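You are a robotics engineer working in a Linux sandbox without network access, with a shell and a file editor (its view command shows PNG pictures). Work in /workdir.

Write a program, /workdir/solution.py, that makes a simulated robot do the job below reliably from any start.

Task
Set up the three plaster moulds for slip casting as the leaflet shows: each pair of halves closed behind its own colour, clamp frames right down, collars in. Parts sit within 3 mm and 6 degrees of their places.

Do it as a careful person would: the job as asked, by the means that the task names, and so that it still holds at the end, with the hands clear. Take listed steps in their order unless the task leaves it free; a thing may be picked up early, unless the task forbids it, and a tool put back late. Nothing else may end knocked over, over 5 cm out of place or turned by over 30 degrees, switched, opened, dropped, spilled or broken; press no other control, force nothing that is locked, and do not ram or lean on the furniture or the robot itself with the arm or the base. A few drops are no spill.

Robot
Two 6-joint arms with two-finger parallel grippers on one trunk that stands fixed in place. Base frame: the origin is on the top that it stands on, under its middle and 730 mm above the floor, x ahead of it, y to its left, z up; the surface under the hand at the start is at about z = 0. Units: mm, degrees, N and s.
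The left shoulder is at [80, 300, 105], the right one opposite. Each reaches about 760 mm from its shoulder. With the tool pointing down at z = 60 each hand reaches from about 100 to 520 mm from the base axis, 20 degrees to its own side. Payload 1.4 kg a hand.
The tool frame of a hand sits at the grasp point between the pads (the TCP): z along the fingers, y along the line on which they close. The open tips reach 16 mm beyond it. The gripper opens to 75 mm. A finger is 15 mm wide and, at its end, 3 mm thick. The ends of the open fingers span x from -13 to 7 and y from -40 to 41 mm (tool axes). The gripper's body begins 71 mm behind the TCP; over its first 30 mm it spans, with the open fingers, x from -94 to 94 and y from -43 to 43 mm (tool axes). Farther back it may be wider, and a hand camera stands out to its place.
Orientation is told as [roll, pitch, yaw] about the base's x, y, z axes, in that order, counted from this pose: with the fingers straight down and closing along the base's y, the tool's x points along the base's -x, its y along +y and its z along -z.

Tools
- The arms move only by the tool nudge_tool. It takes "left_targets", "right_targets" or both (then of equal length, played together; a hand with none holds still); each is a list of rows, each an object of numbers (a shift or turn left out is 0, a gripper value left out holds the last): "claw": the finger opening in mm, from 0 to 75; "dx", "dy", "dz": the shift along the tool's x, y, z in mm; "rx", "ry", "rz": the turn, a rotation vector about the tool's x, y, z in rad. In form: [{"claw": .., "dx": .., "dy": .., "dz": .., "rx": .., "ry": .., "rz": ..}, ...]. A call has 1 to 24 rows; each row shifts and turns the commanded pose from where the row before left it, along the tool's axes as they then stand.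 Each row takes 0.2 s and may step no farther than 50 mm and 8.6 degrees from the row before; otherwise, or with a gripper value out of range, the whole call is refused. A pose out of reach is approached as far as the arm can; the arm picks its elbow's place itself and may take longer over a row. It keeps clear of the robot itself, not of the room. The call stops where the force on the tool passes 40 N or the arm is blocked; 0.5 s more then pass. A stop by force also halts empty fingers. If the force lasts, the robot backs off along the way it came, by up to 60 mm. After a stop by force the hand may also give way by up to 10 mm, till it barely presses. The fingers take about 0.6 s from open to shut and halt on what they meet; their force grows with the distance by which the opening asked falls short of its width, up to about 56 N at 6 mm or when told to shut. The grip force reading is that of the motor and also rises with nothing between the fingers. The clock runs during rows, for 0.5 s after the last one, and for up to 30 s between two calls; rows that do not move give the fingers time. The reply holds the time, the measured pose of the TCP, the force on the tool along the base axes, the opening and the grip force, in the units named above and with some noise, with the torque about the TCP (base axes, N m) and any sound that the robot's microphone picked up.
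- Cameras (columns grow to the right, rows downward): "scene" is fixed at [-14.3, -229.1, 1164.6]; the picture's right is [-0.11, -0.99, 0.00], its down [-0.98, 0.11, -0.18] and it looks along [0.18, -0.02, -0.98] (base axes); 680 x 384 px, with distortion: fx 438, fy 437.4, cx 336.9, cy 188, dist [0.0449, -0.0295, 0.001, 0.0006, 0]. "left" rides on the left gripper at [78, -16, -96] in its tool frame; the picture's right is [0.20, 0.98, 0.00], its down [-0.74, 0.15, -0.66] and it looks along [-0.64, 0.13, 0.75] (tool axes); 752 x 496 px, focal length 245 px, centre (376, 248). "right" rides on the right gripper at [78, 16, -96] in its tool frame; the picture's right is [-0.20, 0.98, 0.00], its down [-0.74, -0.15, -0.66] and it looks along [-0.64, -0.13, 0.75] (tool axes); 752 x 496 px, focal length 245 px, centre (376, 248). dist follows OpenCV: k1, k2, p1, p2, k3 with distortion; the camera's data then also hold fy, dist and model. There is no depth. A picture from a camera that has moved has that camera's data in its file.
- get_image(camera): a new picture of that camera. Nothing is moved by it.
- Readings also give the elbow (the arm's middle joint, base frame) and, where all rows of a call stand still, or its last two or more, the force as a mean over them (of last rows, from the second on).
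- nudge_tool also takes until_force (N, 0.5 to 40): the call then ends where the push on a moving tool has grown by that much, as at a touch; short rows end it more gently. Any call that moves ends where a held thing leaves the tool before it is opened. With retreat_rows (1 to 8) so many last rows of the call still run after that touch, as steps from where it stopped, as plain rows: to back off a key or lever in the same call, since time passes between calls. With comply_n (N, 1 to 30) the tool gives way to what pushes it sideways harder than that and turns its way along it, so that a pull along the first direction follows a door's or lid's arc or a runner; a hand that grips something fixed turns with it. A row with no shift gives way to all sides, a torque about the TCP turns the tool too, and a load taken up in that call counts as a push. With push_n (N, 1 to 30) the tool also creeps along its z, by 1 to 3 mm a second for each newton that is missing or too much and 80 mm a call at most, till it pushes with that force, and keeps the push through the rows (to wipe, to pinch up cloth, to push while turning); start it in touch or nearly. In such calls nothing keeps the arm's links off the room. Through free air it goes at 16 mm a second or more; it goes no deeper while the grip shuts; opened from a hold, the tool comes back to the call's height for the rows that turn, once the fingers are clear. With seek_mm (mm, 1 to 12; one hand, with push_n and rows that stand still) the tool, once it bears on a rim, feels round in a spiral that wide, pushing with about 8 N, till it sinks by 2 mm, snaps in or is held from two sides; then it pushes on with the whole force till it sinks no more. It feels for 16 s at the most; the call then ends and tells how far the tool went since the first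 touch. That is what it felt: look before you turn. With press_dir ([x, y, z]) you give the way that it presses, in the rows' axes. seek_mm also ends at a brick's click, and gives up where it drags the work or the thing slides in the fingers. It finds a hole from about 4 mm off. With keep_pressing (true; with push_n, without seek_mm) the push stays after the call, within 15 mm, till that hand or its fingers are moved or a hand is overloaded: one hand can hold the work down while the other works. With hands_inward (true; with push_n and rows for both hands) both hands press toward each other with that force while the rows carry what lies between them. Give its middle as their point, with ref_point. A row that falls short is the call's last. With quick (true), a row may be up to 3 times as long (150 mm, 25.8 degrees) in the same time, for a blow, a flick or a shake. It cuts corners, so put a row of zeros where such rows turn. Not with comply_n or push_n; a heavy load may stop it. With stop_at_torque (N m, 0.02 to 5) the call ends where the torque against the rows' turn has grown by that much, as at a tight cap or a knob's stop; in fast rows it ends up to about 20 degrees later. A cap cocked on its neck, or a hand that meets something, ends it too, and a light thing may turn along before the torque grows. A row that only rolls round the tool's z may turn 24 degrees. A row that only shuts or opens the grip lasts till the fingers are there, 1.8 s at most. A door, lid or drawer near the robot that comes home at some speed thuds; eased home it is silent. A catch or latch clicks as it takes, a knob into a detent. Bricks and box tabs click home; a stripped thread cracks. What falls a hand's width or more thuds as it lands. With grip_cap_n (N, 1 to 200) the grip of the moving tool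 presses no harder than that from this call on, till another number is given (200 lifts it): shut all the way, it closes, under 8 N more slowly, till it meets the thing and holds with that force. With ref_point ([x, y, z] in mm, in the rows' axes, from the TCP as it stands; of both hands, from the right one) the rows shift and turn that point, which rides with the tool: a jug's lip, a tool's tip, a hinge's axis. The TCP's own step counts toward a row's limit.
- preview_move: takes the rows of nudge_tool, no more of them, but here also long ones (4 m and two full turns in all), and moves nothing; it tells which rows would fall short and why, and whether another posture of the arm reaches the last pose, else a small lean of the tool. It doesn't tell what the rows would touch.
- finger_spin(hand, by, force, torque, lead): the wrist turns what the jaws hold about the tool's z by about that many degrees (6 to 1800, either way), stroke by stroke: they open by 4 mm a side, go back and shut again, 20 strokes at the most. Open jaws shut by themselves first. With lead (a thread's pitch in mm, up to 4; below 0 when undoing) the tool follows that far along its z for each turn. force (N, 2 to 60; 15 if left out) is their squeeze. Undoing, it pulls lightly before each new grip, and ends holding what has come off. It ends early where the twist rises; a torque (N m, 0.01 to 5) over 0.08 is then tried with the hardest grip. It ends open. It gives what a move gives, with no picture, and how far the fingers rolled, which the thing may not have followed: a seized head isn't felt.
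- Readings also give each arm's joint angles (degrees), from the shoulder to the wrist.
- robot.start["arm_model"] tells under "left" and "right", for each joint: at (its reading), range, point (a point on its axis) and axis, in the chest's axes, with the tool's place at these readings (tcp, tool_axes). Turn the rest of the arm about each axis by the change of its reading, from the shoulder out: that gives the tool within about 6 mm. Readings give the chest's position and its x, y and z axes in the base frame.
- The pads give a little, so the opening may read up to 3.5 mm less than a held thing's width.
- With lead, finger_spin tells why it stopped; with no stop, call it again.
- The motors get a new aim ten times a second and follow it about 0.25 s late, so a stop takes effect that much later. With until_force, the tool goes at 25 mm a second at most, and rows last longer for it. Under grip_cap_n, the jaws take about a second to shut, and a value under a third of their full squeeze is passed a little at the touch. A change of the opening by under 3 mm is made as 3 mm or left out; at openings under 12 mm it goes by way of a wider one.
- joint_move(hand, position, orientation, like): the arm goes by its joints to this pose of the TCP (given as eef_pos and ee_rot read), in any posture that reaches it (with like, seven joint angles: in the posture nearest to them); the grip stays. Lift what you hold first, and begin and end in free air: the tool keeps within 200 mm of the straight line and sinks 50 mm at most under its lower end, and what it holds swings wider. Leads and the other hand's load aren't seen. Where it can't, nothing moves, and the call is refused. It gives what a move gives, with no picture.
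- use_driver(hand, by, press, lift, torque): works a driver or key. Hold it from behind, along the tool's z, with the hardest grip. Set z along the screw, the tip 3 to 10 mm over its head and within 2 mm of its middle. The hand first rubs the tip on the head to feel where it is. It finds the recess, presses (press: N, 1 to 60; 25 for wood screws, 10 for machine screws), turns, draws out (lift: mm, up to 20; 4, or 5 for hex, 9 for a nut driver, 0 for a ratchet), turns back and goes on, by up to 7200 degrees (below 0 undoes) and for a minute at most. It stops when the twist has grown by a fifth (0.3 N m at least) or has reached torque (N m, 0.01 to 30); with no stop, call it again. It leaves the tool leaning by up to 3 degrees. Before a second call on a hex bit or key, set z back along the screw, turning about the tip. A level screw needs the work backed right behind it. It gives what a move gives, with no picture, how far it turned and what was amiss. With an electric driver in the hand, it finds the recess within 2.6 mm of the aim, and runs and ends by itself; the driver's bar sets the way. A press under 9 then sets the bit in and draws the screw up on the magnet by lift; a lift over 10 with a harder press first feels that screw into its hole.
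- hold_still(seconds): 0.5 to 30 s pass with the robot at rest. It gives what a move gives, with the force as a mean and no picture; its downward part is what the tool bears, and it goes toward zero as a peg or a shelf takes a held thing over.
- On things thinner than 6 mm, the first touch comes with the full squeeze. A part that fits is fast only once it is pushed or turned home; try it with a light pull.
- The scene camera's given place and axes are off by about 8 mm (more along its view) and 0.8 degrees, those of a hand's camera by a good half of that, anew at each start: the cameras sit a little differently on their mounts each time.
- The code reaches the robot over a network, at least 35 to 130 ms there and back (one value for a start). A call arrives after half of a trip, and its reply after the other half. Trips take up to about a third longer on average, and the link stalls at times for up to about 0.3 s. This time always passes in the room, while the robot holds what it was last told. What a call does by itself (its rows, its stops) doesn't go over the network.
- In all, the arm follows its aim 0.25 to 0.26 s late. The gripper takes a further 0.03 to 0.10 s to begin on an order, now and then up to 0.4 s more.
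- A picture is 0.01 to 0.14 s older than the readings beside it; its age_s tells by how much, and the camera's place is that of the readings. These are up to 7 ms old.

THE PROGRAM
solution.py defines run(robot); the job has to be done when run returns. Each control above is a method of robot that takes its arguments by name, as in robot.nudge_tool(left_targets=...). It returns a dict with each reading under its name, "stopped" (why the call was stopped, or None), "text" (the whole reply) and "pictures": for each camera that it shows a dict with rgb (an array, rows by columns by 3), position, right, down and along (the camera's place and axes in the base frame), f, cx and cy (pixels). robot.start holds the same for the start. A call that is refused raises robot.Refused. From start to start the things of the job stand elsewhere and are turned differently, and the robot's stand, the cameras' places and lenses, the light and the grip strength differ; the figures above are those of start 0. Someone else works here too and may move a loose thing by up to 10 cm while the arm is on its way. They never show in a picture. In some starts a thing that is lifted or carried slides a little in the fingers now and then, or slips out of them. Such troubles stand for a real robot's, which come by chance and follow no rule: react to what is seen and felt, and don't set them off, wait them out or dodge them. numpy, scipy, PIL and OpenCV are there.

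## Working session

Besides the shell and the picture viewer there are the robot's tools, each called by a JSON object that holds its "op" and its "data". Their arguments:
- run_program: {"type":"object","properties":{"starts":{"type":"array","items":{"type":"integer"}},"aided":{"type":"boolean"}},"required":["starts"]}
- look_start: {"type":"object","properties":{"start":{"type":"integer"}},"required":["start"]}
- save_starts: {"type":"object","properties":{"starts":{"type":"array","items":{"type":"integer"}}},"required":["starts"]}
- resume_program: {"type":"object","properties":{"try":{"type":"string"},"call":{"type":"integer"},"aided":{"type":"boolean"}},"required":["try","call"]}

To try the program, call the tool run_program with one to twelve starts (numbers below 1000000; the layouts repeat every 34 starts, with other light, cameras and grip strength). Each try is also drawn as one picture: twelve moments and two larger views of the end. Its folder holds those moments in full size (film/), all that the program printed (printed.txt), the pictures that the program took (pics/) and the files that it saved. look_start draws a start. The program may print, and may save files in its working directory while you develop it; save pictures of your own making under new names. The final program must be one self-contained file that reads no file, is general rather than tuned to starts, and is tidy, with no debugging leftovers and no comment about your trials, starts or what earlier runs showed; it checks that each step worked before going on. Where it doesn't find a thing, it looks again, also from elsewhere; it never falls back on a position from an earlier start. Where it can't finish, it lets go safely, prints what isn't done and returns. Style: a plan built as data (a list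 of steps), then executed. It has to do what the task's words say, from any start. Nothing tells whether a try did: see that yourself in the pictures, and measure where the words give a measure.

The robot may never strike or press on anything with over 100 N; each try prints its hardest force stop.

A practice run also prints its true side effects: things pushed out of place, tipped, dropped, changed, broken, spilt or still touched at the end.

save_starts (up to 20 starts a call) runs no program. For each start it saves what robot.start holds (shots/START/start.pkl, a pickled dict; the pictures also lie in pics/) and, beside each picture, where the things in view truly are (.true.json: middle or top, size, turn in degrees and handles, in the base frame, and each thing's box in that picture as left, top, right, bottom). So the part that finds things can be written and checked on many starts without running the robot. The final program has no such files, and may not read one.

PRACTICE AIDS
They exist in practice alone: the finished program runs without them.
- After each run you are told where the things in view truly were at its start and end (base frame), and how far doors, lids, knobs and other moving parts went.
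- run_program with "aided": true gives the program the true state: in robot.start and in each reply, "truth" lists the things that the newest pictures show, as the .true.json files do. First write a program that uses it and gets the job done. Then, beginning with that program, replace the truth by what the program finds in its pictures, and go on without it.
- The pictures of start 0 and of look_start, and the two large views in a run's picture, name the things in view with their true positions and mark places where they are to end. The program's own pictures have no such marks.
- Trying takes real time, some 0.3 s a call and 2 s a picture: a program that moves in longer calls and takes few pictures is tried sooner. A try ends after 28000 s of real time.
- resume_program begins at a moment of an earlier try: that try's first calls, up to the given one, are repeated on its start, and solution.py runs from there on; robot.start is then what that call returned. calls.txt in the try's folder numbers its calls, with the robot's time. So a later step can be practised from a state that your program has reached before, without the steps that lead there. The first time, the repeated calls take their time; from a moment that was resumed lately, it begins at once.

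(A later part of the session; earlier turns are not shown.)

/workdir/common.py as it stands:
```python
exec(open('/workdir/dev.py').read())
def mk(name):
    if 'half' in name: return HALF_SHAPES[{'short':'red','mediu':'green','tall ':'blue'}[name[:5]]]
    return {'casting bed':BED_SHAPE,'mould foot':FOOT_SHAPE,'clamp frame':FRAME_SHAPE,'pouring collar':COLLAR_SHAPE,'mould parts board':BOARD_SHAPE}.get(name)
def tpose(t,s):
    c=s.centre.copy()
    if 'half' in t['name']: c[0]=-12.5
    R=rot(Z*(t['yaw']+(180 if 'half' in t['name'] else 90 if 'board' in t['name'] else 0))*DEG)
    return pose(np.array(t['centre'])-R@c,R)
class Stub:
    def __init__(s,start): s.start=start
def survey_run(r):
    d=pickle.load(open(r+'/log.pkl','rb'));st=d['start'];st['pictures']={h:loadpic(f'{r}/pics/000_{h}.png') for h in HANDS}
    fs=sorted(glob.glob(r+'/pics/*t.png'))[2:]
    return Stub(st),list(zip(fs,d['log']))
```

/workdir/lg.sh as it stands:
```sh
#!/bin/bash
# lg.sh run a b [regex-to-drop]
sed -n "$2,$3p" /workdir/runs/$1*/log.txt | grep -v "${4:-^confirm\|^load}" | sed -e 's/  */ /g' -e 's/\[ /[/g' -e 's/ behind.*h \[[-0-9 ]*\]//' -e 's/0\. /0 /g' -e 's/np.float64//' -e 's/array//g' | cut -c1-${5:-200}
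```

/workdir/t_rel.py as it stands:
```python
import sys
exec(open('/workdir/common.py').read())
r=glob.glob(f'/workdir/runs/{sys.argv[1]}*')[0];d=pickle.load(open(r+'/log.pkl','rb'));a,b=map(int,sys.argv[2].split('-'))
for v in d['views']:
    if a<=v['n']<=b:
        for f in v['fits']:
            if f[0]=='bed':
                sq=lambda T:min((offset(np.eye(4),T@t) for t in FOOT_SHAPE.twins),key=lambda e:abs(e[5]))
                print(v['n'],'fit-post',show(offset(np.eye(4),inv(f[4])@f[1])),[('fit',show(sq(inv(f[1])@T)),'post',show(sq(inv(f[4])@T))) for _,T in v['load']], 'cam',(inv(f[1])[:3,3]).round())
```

```bash
cd /workdir; ./lg.sh 015_start102 105 160 "drive\|^confirm" | head -44; python t_rel.py 015_start102 37-50 | cut -c1-150; python vw.py 015_start102 44,45,46,47 150 2
```

```text
travel right [([106., -37., 145.]), ([83., -131., 145.]), ([11., -145., 145.]), ([11., -145., 145.]), ([11., -145., 67.])]
load [0.87] [0.2 0.1 -0.4 -0.1 -0.2 -0.0]
look 39 bed:89 board:66
steer [2.0 3.3 -13.5 0.1 -0.6 -0.4] [-0.56 1.84 1.9 -3.46 0.57 -0.07]
load [0.9] [-0.4 -0.2 0.7 0.2 0.0 0.1]
look 40 bed:88 board:36
steer [0.8 -0.6 1.5 -0.5 0.0 0.1] [0 0 0 0.27 0.1 -0.07]
load [0.88] [-0.2 -0.1 0.2 0.3 -0.2 0.2]
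look 41 bed:88 board:36
steer [-0.3 0.4 1.9 -0.6 0.3 0.1] [0 -0.64 0 0.16 -0.03 -0.2 ]
load [0.88] [0.1 -0.1 -0.0 0.2 0.1 0.2]
look 42 bed:88 board:37
steer [-0.5 0.2 -0.2 -1.2 0.2 0.1] [0 0 0 -0.05 -0.14 -0.25]
load [0.89] [0.1 -0.1 -0.0 0.2 0.1 0.1]
look 43 bed:89 board:37
steer [-0.6 0.0 -0.6 -1.5 0.2 0.1] [0 0 0 -0.04 -0.19 -0.28]
load [0.9] [0.2 0.1 -0.3 -0.1 0.2 -0.0]
look 44 bed:90 board:49
aligned [-0.3 0.8 -0.4 -1.1 0.2 -0.1]
steer [0.1 0.8 -8.9 -1.1 0.2 -0.1] [0 3.18 0 -1.17 0.13 0.11]
load [0.87] [1.2 0.3 -1.3 -0.3 0.2 0.1]
look 45 bed:87 board:43
pressed 2 [-1.5 1.1 -4.4 0.6 1.6 -0.3]
steer [-1.8 1.1 2.1 0.6 1.6 -0.3] [0 -1.1 0 -0.18 -0.18 0.28]
load [0.9] [-1.8 -0.2 1.3 0.0 -2.1 -0.3]
look 46 bed:88 board:34
steer [1.2 -0.6 1.8 -0.8 -1.5 -0.7] [0 0 0 0.26 0.3 0.7 ]
load [0.89] [-0.2 -0.1 0.2 0.1 -0.1 0.1]
look 47 bed:88 board:36
steer [-0.1 -0.4 1.6 -1.2 -1.2 -0.2] [0 -0.44 0 0.23 -0.09 0.08]
load [0.87] [1.7 0.5 -1.3 -0.5 1.9 -0.1]
look 48 bed:86 board:37
steer [-2.3 0.8 -0.8 -0.4 0.6 0.0] [0 0 0 -0.43 -0.43 -0.11]
load [0.9] [-1.5 -0.3 1.0 0.1 -1.8 -0.1]
look 49 bed:89 board:37
steer [1.1 -0.7 1.5 -1.1 -1.7 0.0] [0 0 0 0.32 0.15 -0.07]
load [0.88] [0.0 -0.0 0.0 0.1 0.1 0.1]
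look 50 bed:90 board:39
aligned [0.1 0.5 1.1 -0.9 -1.4 0.1]
steer [0.4 0.5 -7.4 -0.9 -1.4 0.1] [0 2.69 0 -0.89 0.16 -0.09]
load [0.89] [1.3 0.2 -1.0 -0.3 1.4 -0.1]
look 51 bed:86 board:39
pressed 2 [-1.4 1.5 -3.9 0.7 0.9 0.1]
37 fit-post [0.1 0.1 0.1 -0.1 -0.1 -0.1] [] cam [ 89. -86. 128.]
38 fit-post [0.1 -0.1 0.2 -0.1 -0.1 0.1] [('fit', '[24.6 -127.0 21.6 -1.8 5.2 -36.3]', 'post', '[24.8 -127.0 22.1 -1.9 5.1 -36.2]')] cam [ 88. -89. 15
39 fit-post [0.1 -0.0 -0.0 -0.1 0.1 0.0] [('fit', '[105.6 3.4 35.3 0.3 -0.6 0.4]', 'post', '[105.7 3.4 35.1 0.2 -0.6 0.4]')] cam [ 45.  21. 171.]
40 fit-post [-0.0 -0.0 0.1 0.1 -0.1 -0.0] [('fit', '[106.1 -0.3 19.8 -0.6 0.0 -0.1]', 'post', '[106.0 -0.4 20.0 -0.5 -0.0 -0.1]')] cam [ 47.  20. 157.
41 fit-post [0.0 -0.0 0.0 0.1 -0.1 0.0] [('fit', '[104.8 0.4 19.5 -0.7 0.3 -0.2]', 'post', '[104.7 0.3 19.6 -0.6 0.2 -0.2]')] cam [ 46.  20. 157.]
42 fit-post [0.0 -0.0 0.1 0.1 -0.0 -0.0] [('fit', '[104.4 0.1 21.6 -1.3 -0.0 -0.2]', 'post', '[104.5 0.1 21.7 -1.2 -0.0 -0.2]')] cam [ 45.  21. 159.]
43 fit-post [0.0 0.0 0.1 0.1 -0.0 0.0] [('fit', '[104.4 -0.1 22.0 -1.6 -0.0 -0.2]', 'post', '[104.4 -0.1 22.1 -1.5 -0.0 -0.2]')] cam [ 45.  21. 159.]
44 fit-post [-0.1 0.0 -0.0 0.1 0.0 -0.0] [('fit', '[104.7 0.7 22.0 -1.3 -0.0 0.1]', 'post', '[104.6 0.7 21.9 -1.2 0.0 0.1]')] cam [ 45.  21. 158.]
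45 fit-post [-0.0 -0.0 -0.1 0.1 0.0 -0.0] [('fit', '[103.1 0.9 19.4 0.2 1.6 0.4]', 'post', '[103.1 0.8 19.3 0.3 1.6 0.4]')] cam [ 47.  17. 156.]
46 fit-post [-0.0 0.0 0.1 0.0 -0.0 0.0] [('fit', '[106.5 -0.5 19.6 -0.6 -1.7 0.6]', 'post', '[106.4 -0.4 19.8 -0.6 -1.7 0.6]')] cam [ 46.  18. 156.]
47 fit-post [0.0 -0.0 0.0 0.0 -0.0 0.0] [('fit', '[105.0 -0.4 19.8 -1.0 -1.4 0.1]', 'post', '[105.0 -0.4 19.9 -0.9 -1.4 0.1]')] cam [ 46.  20. 157.]
48 fit-post [0.1 0.0 0.1 0.1 0.0 0.0] [('fit', '[102.5 0.4 22.2 -0.6 0.5 -0.0]', 'post', '[102.6 0.4 22.2 -0.5 0.5 -0.0]')] cam [ 45.  20. 158.]
49 fit-post [-0.1 0.0 0.0 0.0 -0.0 -0.0] [('fit', '[106.4 -0.4 20.1 -0.8 -1.9 -0.1]', 'post', '[106.3 -0.4 20.1 -0.7 -1.9 -0.1]')] cam [ 46.  20. 156.
50 fit-post [0.0 -0.0 0.0 0.0 -0.0 -0.0] [('fit', '[105.0 0.6 20.4 -0.6 -1.6 -0.1]', 'post', '[105.1 0.5 20.4 -0.6 -1.6 -0.2]')] cam [ 45.  21. 157.]
```

View /workdir/v/a.png

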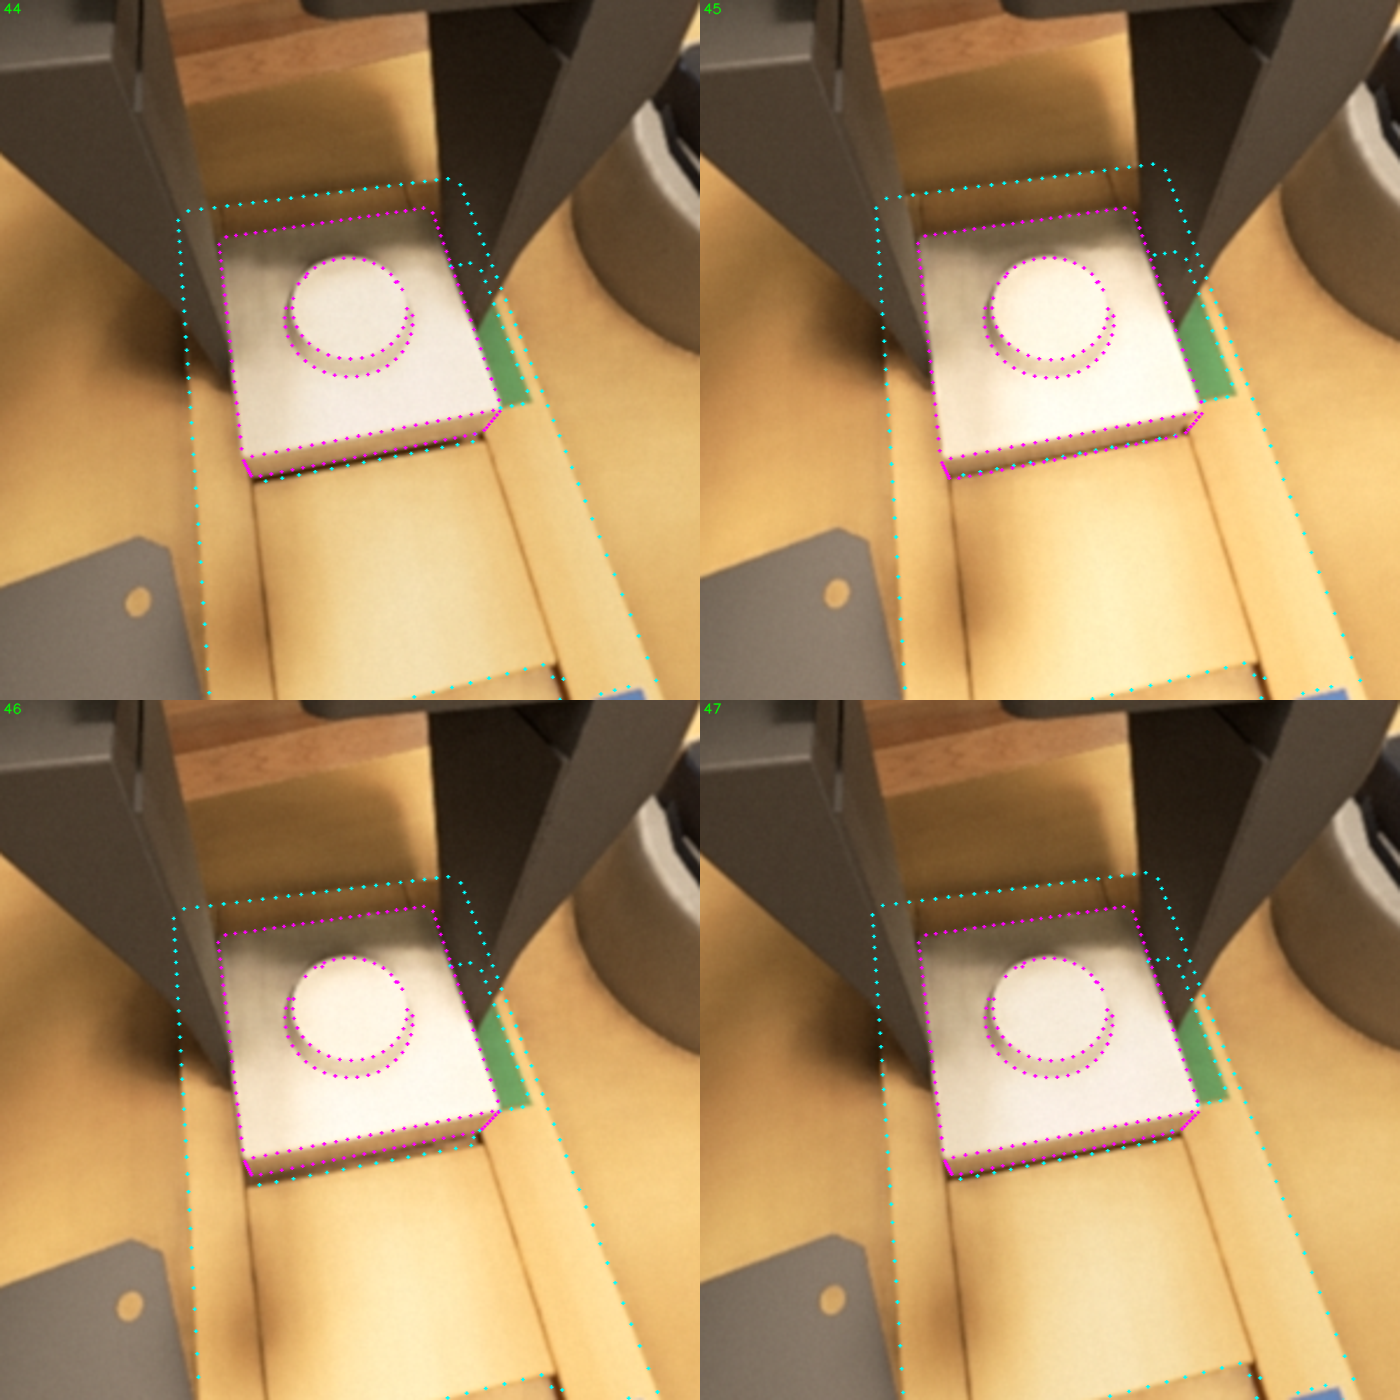

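```bash
cd /workdir; ./lg.sh 015_start110 296 382 "^confirm"
```

```text
== DO left half of the green mould left True 0.30 [318. 343. 39.] 10
travel left [([337., -7., 120.]), ([303., 342., 130.]), ([303., 342., 130.])]
 drive l 18 t252.2 F [3 1 0] w71.4 
look 81 green:90 board:84 bed:74 blue:76 colla:85 colla:84 red:83
steer [2.3 3.3 -40.4 0.6 1.2 0.7] [0.12 2.01 7.28 -8.29 -0.75 -0.56]
 drive l 7 t254.5 F [2 -1 1] w71.4 
look 82 green:89 board:84 bed:73 blue:82 colla:90 colla:85
aligned [-1.5 2.0 2.5 0.4 -0.2 0.4]
steer [-1.6 2.0 -43.1 0.4 -0.2 0.4] [0.21 1.55 8.49 -10.34 -0.35 -0.2 ]
 drive l 7 t256.8 F [1 -1 2] w71.4 
look 83 green:76 board:96 bed:70 blue:78 colla:95 colla:85
aligned [-1.0 0.5 -1.2 0.3 0.1 -0.0]
 drive l 5 t259.3 F [0 -2 3] w55.4 
closed 55.40 [-0.7 0.0 -1.1 -0.0 -0.3 -0.0]
 drive l 7 t261.3 F [0 0 -2] w55.4 
load [0.82] [-1.0 -0.1 -0.7 0.1 0.0 0.2]
look 84 board:91 bed:69 blue:83 colla:93 colla:84
travel left [([302., 344., 120.]), ([154., 31., 120.]), ([154., 31., 101.])]
 drive l 22 t266.8 F [0 -1 0] w55.4 
load [0.8] [0.1 0.0 -0.3 -0.1 -0.2 -0.0]
look 85 bed:89 foot:79 board:85 foot:81 red:89 blue:87 frame:89
steer [0.8 -4.1 -17.0 -0.4 -0.1 -0.2] [-0.12 0.97 2.8 -4.19 0.12 0.07]
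 drive l 6 t269.0 F [0 -1 1] w55.4 
load [0.85] [-0.1 -0.0 -0.2 0.0 -0.4 -0.1]
look 86 bed:87 foot:77 board:84 foot:81 red:92 blue:86 frame:86
steer [-0.7 0.9 -0.0 0.0 0.4 -0.4] [0 0 0 0.15 0.15 0.39]
 drive l 5 t270.9 F [0 1 0] w55.4 
load [0.81] [-0.0 -0.0 0.1 0.0 0.1 -0.1]
look 87 bed:86 foot:80 board:83 foot:89 foot:81 red:91 blue:88
steer [1.2 -1.1 1.3 -0.3 -0.2 -0.4] [0 -0.27 0 -0.3 -0.14 0.46]
 drive l 5 t272.9 F [1 -1 -1] w55.4 
load [0.8] [-0.0 0.0 0.0 -0.1 0.0 -0.0]
look 88 bed:87 foot:80 board:82 foot:82 red:90 blue:89 frame:86
steer [-1.0 -2.3 1.7 -0.6 0.4 -0.1] [0 -0.3 0 -0.29 0.52 0.04]
 drive l 5 t274.8 F [1 -2 -1] w55.4 
load [0.82] [0.0 0.0 0.0 0.0 0.1 0.1]
look 89 bed:86 foot:80 board:83 foot:83 red:88 blue:85 frame:85
steer [-1.6 -0.2 0.4 0.0 0.6 0.1] [0 0 0 0.13 0.41 -0.19]
 drive l 5 t276.8 F [1 -1 -1] w55.4 
load [0.84] [0.0 -0.0 -0.1 0.0 -0.1 0.0]
look 90 bed:86 foot:80 board:83 foot:83 red:90 blue:85 frame:86
aligned [0.4 -0.3 -1.1 0.3 0.2 0.2]
steer [0.4 -0.3 -6.1 0.3 0.2 0.2] [0 1.25 0 -0.31 -0.08 -0.22]
 drive l 6 t278.9 F [0 1 3] w55.4 
load [0.79] [-0.1 0.0 0.0 -0.1 -0.2 0.1]
look 91 bed:86 foot:78 board:82 foot:81 foot:80 red:90 blue:86
pressed 1 [0.5 1.4 -0.6 -0.1 0.0 0.3]
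steer [0.5 1.4 -3.6 -0.1 0.0 0.3] [0 0.7 0 0.08 -0.32 -0.27]
 drive l 5 t280.9 F [-1 1 2] w55.4 
load [0.79] [0.0 0.0 -0.0 -0.0 -0.0 0.0]
look 92 bed:87 foot:78 board:82 foot:81 foot:79 red:90 blue:87
pressed 3 [0.6 1.5 -0.6 -0.1 0.1 0.4]
sliding [7.6 -1.6 -0.6 0.1 -0.0 0.4]
steer [-3.8 2.2 -1.3 -0.1 0.1 0.4] [0 0.34 0 0.68 0.7 -0.41]
 drive l 6 t283.0 F [1 0 3] w55.4 
load [0.78] [-0.0 0.0 0.0 -0.0 -0.0 0.0]
look 93 bed:86 foot:78 board:82 foot:80 foot:80 red:89 blue:87
sliding [7.4 -1.6 -0.7 0.0 0.0 0.4]
steer [-3.6 2.2 -1.4 -0.0 -0.0 0.4] [0 0.34 0 0.66 0.64 -0.4 ]
 drive l 6 t285.2 F [1 1 3] w55.4 
load [0.78] [0.0 -0.0 -0.0 -0.0 0.0 -0.0]
look 94 bed:87 foot:78 board:82 foot:77 foot:81 red:90 blue:85
sliding [7.1 -1.8 -0.7 -0.0 0.2 0.3]
steer [-3.3 2.3 -1.4 0.0 -0.2 0.3] [0 0.34 0 0.65 0.56 -0.36]
 drive l 6 t287.3 F [0 0 3] w55.4 
load [0.78] [0.0 0.0 0.0 0.0 0.0 0.0]
look 95 bed:88 foot:78 board:83 foot:77 foot:81 red:91 blue:86
sliding [6.9 -1.8 -0.7 -0.1 0.3 0.3]
steer [-3.1 2.4 -1.4 0.0 -0.3 0.3] [0 0.34 0 0.64 0.5 -0.36]
 drive l 5 t289.2 F [0 0 4] w55.4 
load [0.78] [-0.0 -0.0 0.0 -0.0 -0.0 -0.0]
look 96 bed:88 foot:79 board:83 foot:76 foot:81 red:90 blue:85
sliding [6.8 -1.9 -0.7 -0.1 0.3 0.3]
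steer [-2.9 2.4 -1.4 0.1 -0.3 0.3] [0 0.34 0 0.64 0.46 -0.32]
 drive l 5 t291.3 F [1 0 3] w55.4 
load [0.78] [-0.0 -0.0 0.0 0.0 -0.0 -0.0]
look 97 bed:87 foot:78 board:83 foot:76 foot:82 red:90 blue:87
 drive l 4 t293.2 F [1 1 1] w71.4 
 drive l 8 t295.4 F [0 0 -1] w71.4 
look 98 green:78 bed:88 board:88 foot:78 foot:88 foot:75 red:92
== RESULT left half of the green mould [-7.7 2.2 0.3 0.1 -0.2 0.0]
== TROUBLE the left half of the green mould does not sit right
 drive l 4 t297.1 F [-1 0 -2] w75.0 
```

```bash
cd /workdir && wc -l src/*.py && ls
```

```text
    94 src/a_math.py
   208 src/b_shapes.py
   216 src/c_fit.py
   204 src/d_arm.py
   135 src/e_world.py
   373 src/f_find.py
   350 src/g_plan.py
    48 src/h_steps.py
   276 src/i_hands.py
   120 src/j_job.py
  2024 total
P.json
build.py
cams.pkl
col.pkl
col2.pkl
common.py
dev.py
fake.py
fingerV.npy
head0.py
kin0.py
kinres.pkl
lg.sh
lint.py
mont.py
o0.txt
o1.txt
obs.pkl
old
pics
reach.py
runs
scenes
sheet.py
shots
solution.py
src
start0
t0.py
t_board.py
t_col.py
t_col2.py
t_creep.py
t_ctl.py
t_ctl2.py
t_ctl3.py
t_dbg.py
t_find.py
t_finger.py
t_finger2.py
t_fitall.py
t_fric.py
t_guard.py
t_kin.py
t_kin2.py
t_kin3.py
t_leaf.py
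t_lk.py
t_map.py
t_model.py
t_params.py
t_plan.py
t_rect.py
t_rel.py
t_shape.py
t_why.py
t_world.py
t_x.py
tab.py
v
vw.py
x_ctl.py
x_dev.py
x_probe.py
x_short.py
x_survey.py
```

```bash
cd /workdir && cat src/a_math.py src/b_shapes.py
```

```text
"""Sets up three plaster moulds on the casting bed, in the leaflet's order.

The hand cameras find every part by fitting its known shape to the edges in their
pictures. The same fits tell where the hands truly are, so each grasp and each
placement is steered by sight and checked by sight afterwards.
Units are mm and radians; a pose is a 4 x 4 matrix.
"""
import functools
import itertools
import math
from dataclasses import dataclass, field

import cv2
import numpy as np
from scipy.spatial import ConvexHull
from scipy.spatial.transform import Rotation

DEG = math.pi / 180
X, Y, Z = np.eye(3)
TOOL_DOWN = np.diag([-1.0, 1.0, -1.0])
HANDS = ("left", "right")


# ---------------------------------------------------------------- poses

def norm(v):
    return float(np.linalg.norm(v))


def unit(v):
    v = np.asarray(v, float)
    return v / np.maximum(np.linalg.norm(v, axis=-1, keepdims=True), 1e-12)


def skew(v):
    return np.array([[0, -v[2], v[1]], [v[2], 0, -v[0]], [-v[1], v[0], 0.0]])


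def rot(vector):
    return cv2.Rodrigues(np.asarray(vector, float))[0]


def rotvec(matrix):
    v = np.array([matrix[2, 1] - matrix[1, 2], matrix[0, 2] - matrix[2, 0], matrix[1, 0] - matrix[0, 1]]) / 2
    sine, cosine = math.sqrt(v @ v), (matrix[0, 0] + matrix[1, 1] + matrix[2, 2] - 1) / 2
    if cosine < -0.99:
        return Rotation.from_matrix(matrix[:3, :3]).as_rotvec()
    return v * (math.atan2(sine, cosine) / sine) if sine > 1e-12 else v


def pose(place=(0, 0, 0), turn=None):
    matrix = np.eye(4)
    matrix[:3, 3] = place
    if turn is not None:
        matrix[:3, :3] = turn
    return matrix


def inv(matrix):
    return pose(-matrix[:3, :3].T @ matrix[:3, 3], matrix[:3, :3].T)


def apply(matrix, points):
    return np.asarray(points, float) @ matrix[:3, :3].T + matrix[:3, 3]


def shifted(matrix, by):
    return pose(matrix[:3, 3] + by, matrix[:3, :3])


def stepped(matrix, step):
    """The pose shifted by step[:3] and turned about its own origin by step[3:], in the outer axes."""
    return pose(matrix[:3, 3] + step[:3], rot(step[3:]) @ matrix[:3, :3])


def offset(start, end):
    """The step that leads from one pose to another."""
    return np.r_[end[:3, 3] - start[:3, 3], rotvec(end[:3, :3] @ start[:3, :3].T)]


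def lever(arm):
    """Maps a step about one point to the same step about the point that lies `arm` from it."""
    matrix = np.eye(6)
    matrix[:3, 3:] = -skew(arm)
    return matrix


def angle(a, b):
    return math.acos(max(-1.0, min(1.0, float(unit(a) @ unit(b)))))


def aligning(a, b):
    """The least turn that takes direction a to direction b."""
    return rot(unit(np.cross(a, b)) * angle(a, b))


# ---------------------------------------------------------------- shapes

HEIGHTS = {"red": 46, "blue": 70, "green": 58}
PITCH = 105
POCKETS = {"red": -PITCH, "blue": 0, "green": PITCH}
BOARD, FLOOR, FOOT, SHOULDER, SPIGOT = 9, 12, 17.8, 22.6, 9.1


def box(x, y, z):
    return np.array(list(itertools.product(x, y, z)), float)


def drum(levels, sides=12):
    """Corners of a round body, given as (radius, height) pairs."""
    turns = np.arange(sides) * 2 * math.pi / sides
    return np.array([(r * math.cos(t), r * math.sin(t), z) for r, z in levels for t in turns])


def hull(corners):
    """The planes (outward normal, offset) of a convex body."""
    return np.unique(np.round(ConvexHull(corners).equations, 4) + 0.0, axis=0)


class Shape:
    """A rigid thing: convex solids that hide and collide, and points along the edges that show."""

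    def __init__(self, name, colour=None, sides=1, spacing=2.5):
        self.name, self.colour, self.spacing, self.ups = name, colour, spacing, [Z]
        self.twins = np.array([pose(turn=rot(Z * 2 * math.pi * i / sides)) for i in range(sides)])
        self.corners, self.planes, self.rows, self.patches, self.barrels = [], [], [], [], []

    def solid(self, corners):
        self.corners.append(np.asarray(corners, float))
        self.planes.append(hull(corners))

    def line(self, a, b, face, other, weight=1.0):
        """An edge between two faces with the given outward normals."""
        a, b = np.asarray(a, float), np.asarray(b, float)
        count = max(2, round(norm(b - a) / self.spacing))
        for t in (np.arange(count) + 0.8) / (count + 0.6):
            self.rows.append(np.r_[a + t * (b - a), unit(b - a), unit(face), unit(other), weight])

    def loop(self, corners, face, others=None, weight=1.0):
        for i, a in enumerate(corners):
            self.line(a, corners[(i + 1) % len(corners)], face, face if others is None else others[i], weight)

    def square(self, x, y, z, face, outward=1, weight=1.0):
        """A level rectangle whose edges lead on to upright faces."""
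        corners = [(x[0], y[0], z), (x[1], y[0], z), (x[1], y[1], z), (x[0], y[1], z)]
        self.loop(corners, face, [outward * n for n in (-Y, X, Y, -X)], weight)

    def arc(self, radius, z, face, wall, span=(0, 2 * math.pi), weight=1.0):
        """A level arc; its wall's normal is given as (outward, upward)."""
        count = max(4, round(radius * (span[1] - span[0]) / self.spacing))
        for t in span[0] + (np.arange(count) + 0.5) / count * (span[1] - span[0]):
            out = np.array([math.cos(t), math.sin(t), 0])
            self.rows.append(np.r_[radius * out + z * Z, np.cross(Z, out), face,
                                   unit(wall[0] * out + wall[1] * Z), weight])

    def patch(self, colour, centre, u, v):
        """A rectangle of one colour that faces along u x v."""
        centre, u, v = (np.asarray(a, float) for a in (centre, u, v))
        face = unit(np.cross(u, v))
        corners = np.array([centre - u - v, centre + u - v, centre + u + v, centre - u + v])
        self.patches.append((colour, corners, face))
        self.loop(corners, face, weight=2.5)

    def finish(self):
        rows = np.array(self.rows).reshape(-1, 13)
        self.points, self.tangents, self.faces, self.others = (rows[:, i:i + 3] for i in (0, 3, 6, 9))
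        self.weights = rows[:, 12]
        self.outline = np.vstack(self.corners)
        self.centre = (self.outline.min(0) + self.outline.max(0)) / 2
        self.radius = float(np.linalg.norm(self.outline - self.centre, axis=1).max())
        return self


def half_shape(colour):
    """Origin under the middle of the parting face; x points out of that face."""
    s = Shape(f"{colour} half", "white", 1)
    height = HEIGHTS[colour]
    step, bevel, top, neck = height - SHOULDER, height - 3.4, 23.25, 10.5
    s.solid(box((-28, 0), (-28, 28), (0, step)))
    s.solid(np.vstack([box((-25, 0), (-25, 25), (step, bevel)), box((-top, 0), (-top, top), (height,))]))
    for half, z, face, hollow in ((28, 0, -Z, 15), (28, step, Z, None), (top, height, Z, neck)):
        s.line((-half, -half, z), (-half, half, z), face, -X)
        for side in (-1, 1):
            s.line((-half, side * half, z), (0, side * half, z), face, side * Y)
            if hollow:
                s.line((0, side * hollow, z), (0, side * half, z), face, X)
    s.line((-25, -25, bevel), (-25, 25, bevel), Z, -X, weight=-1)
    for side in (-1, 1):
        s.line((-25, side * 25, bevel), (0, side * 25, bevel), Z, side * Y, weight=-1)
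        for half, z in ((28, (0, step)), (25, (step, bevel))):
            s.line((-half, side * half, z[0]), (-half, side * half, z[1]), -X, side * Y)
            s.line((0, side * half, z[0]), (0, side * half, z[1]), X, side * Y)
        s.line((0, side * neck, height - 16), (0, side * neck, height), X, -side * Y)
    s.arc(neck, height, Z, (-1, 0), (math.pi / 2, 3 * math.pi / 2))
    s.patch(colour, (-18.2, 0, height), 3.1 * X, 17.9 * Y)
    s.patch(colour, (-28, 0, step - 5.3), 3.2 * Z, 22 * Y)
    s.ups += [X, -X]
    return s.finish()


def foot_shape():
    s = Shape("foot", "white", 4)
    s.solid(box((-28, 28), (-28, 28), (0, FOOT)))
    s.solid(drum([(15, FOOT), (13, 23)]))
    s.square((-28, 28), (-28, 28), FOOT, Z)
    s.square((-28, 28), (-28, 28), 0, -Z)
    for x, y in itertools.product((-1, 1), (-1, 1)):
        s.line((28 * x, 28 * y, 0), (28 * x, 28 * y, FOOT), x * X, y * Y)
    s.arc(13, 23, Z, (5, 2))
    s.arc(15, FOOT, Z, (5, 2))
    return s.finish()


def frame_shape():
    s = Shape("frame", "orange", 4)
    inner = 25.75
    for side in (-1, 1):
        s.solid(box((side * inner, side * 29), (-29, 29), (0, 16)))
        s.solid(box((-29, 29), (side * inner, side * 29), (0, 16)))
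    for z, face in ((0, -Z), (16, Z)):
        s.square((-29, 29), (-29, 29), z, face)
        s.square((-inner, inner), (-inner, inner), z, face, -1)
    for x, y in itertools.product((-1, 1), (-1, 1)):
        s.line((29 * x, 29 * y, 0), (29 * x, 29 * y, 16), x * X, y * Y)
    return s.finish()


def collar_shape():
    s = Shape("collar", "dark", 24)
    s.solid(drum([(21, SPIGOT), (21, 26)], 20))
    s.solid(drum([(9.5, 0), (9.5, SPIGOT)]))
    s.arc(21, 26, Z, (1, 0))
    s.arc(16.8, 26, Z, (-1, 0.6))
    s.arc(21, SPIGOT, -Z, (1, 0))
    s.barrels.append((21, SPIGOT, 26))
    s.ups.append(unit((SPIGOT, 0, 12)))
    return s.finish()


def bed_shape():
    """Origin under the middle pocket; x runs from the red pocket to the green one, the marks lie toward -y."""
    s = Shape("bed", "wood", 1, 4.0)
    front, back = -48, 42
    s.solid(box((-160, 160), (front, back), (0, FLOOR)))
    for side, edge in ((-1, front), (1, back)):
        s.solid(box((-160, 160), (side * 29, edge), (FLOOR, 18)))
        s.solid(box((side * 29, side * (PITCH - 29)), (-29, 29), (FLOOR, 18)))
        s.solid(box((side * (PITCH + 29), side * 160), (-29, 29), (FLOOR, 18)))
    s.square((-160, 160), (front, back), 18, Z)
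    s.square((-160, 160), (front, back), 0, -Z)
    for colour, x in POCKETS.items():
        s.square((x - 29, x + 29), (-29, 29), 18, Z, -1)
        s.square((x - 29, x + 29), (-29, 29), FLOOR, Z, -1, weight=0.3)
        s.patch(colour, (x, -38.7, 18), 22 * X, 5.5 * Y)
    return s.finish()


def board_shape():
    s = Shape("board", "brown", 2, 10.0)
    s.solid(box((-165, 165), (-400, 400), (0, BOARD)))
    s.square((-165, 165), (-400, 400), BOARD, Z)
    s.square((-165, 165), (-400, 400), 0, -Z)
    return s.finish()


def leaflet_shape():
    """Origin under the middle of its lower edge; it leans back along x."""
    s = Shape("leaflet", "white", 1, 10.0)
    corners = np.array([(0, -210, 0), (0, 210, 0), (146, 210, 272), (146, -210, 272)], float)
    s.solid(np.vstack([corners, corners[2:] * (1, 1, 0)]))
    s.loop(corners, unit((-272, 0, 146)))
    return s.finish()


def finger_shape(hand, opening):
    """The fingers' edges that stand out against the scene in the hand's own camera (tool axes)."""
    s = Shape("fingers", spacing=2.0)
    s.corners.append(box((0,), (0,), (0,)))
    lines = [((7.2, 25.2, -54.5), (7.3, 7.55, -12.7)), ((7.3, 7.55, -12.7), (7.3, 2.7, 14.2)),
             ((4, 0.2, 14.8), (-5, -0.4, 14.0)), ((-5, -0.4, 14.0), (-45, 2.0, -30.7))]
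    heel = [((-30, 24.9, -62.7), (7.3, 25.1, -62.6)), ((7.3, 25.1, -62.6), (7.2, 25.2, -54.8))]
    for side in (-1, 1):
        for ends in lines + (heel if (side > 0) == (hand == "right") else []):
            s.line(*((x, side * (y + opening / 2), z) for x, y, z in ends), X - Z, X - Z)
    return s.finish()


def gripper_solids(opening):
    """Convex pieces of the fingers and of the gripper's body (tool axes)."""
    sections = [(16, -6, 2.6), (-12.7, -30, 7.6), (-36, -50, 17.5), (-55, -75, 25.3), (-64, -92, 25.3),
                (-80, -92, 25.3)]
    solids = []
    for side in (-1, 1):
        for pair in zip(sections, sections[1:]):
            solids.append(np.vstack([box((back, 7.4), (side * opening / 2, side * (opening / 2 + thick)), (z,))
                                     for z, back, thick in pair]))
    return solids + [box((-85, 8), (-46, 46), (-106, -70))]


FOOT_SHAPE, FRAME_SHAPE, COLLAR_SHAPE, BED_SHAPE = foot_shape(), frame_shape(), collar_shape(), bed_shape()
HALF_SHAPES = {colour: half_shape(colour) for colour in POCKETS}
BOARD_SHAPE, LEAFLET_SHAPE = board_shape(), leaflet_shape()
```

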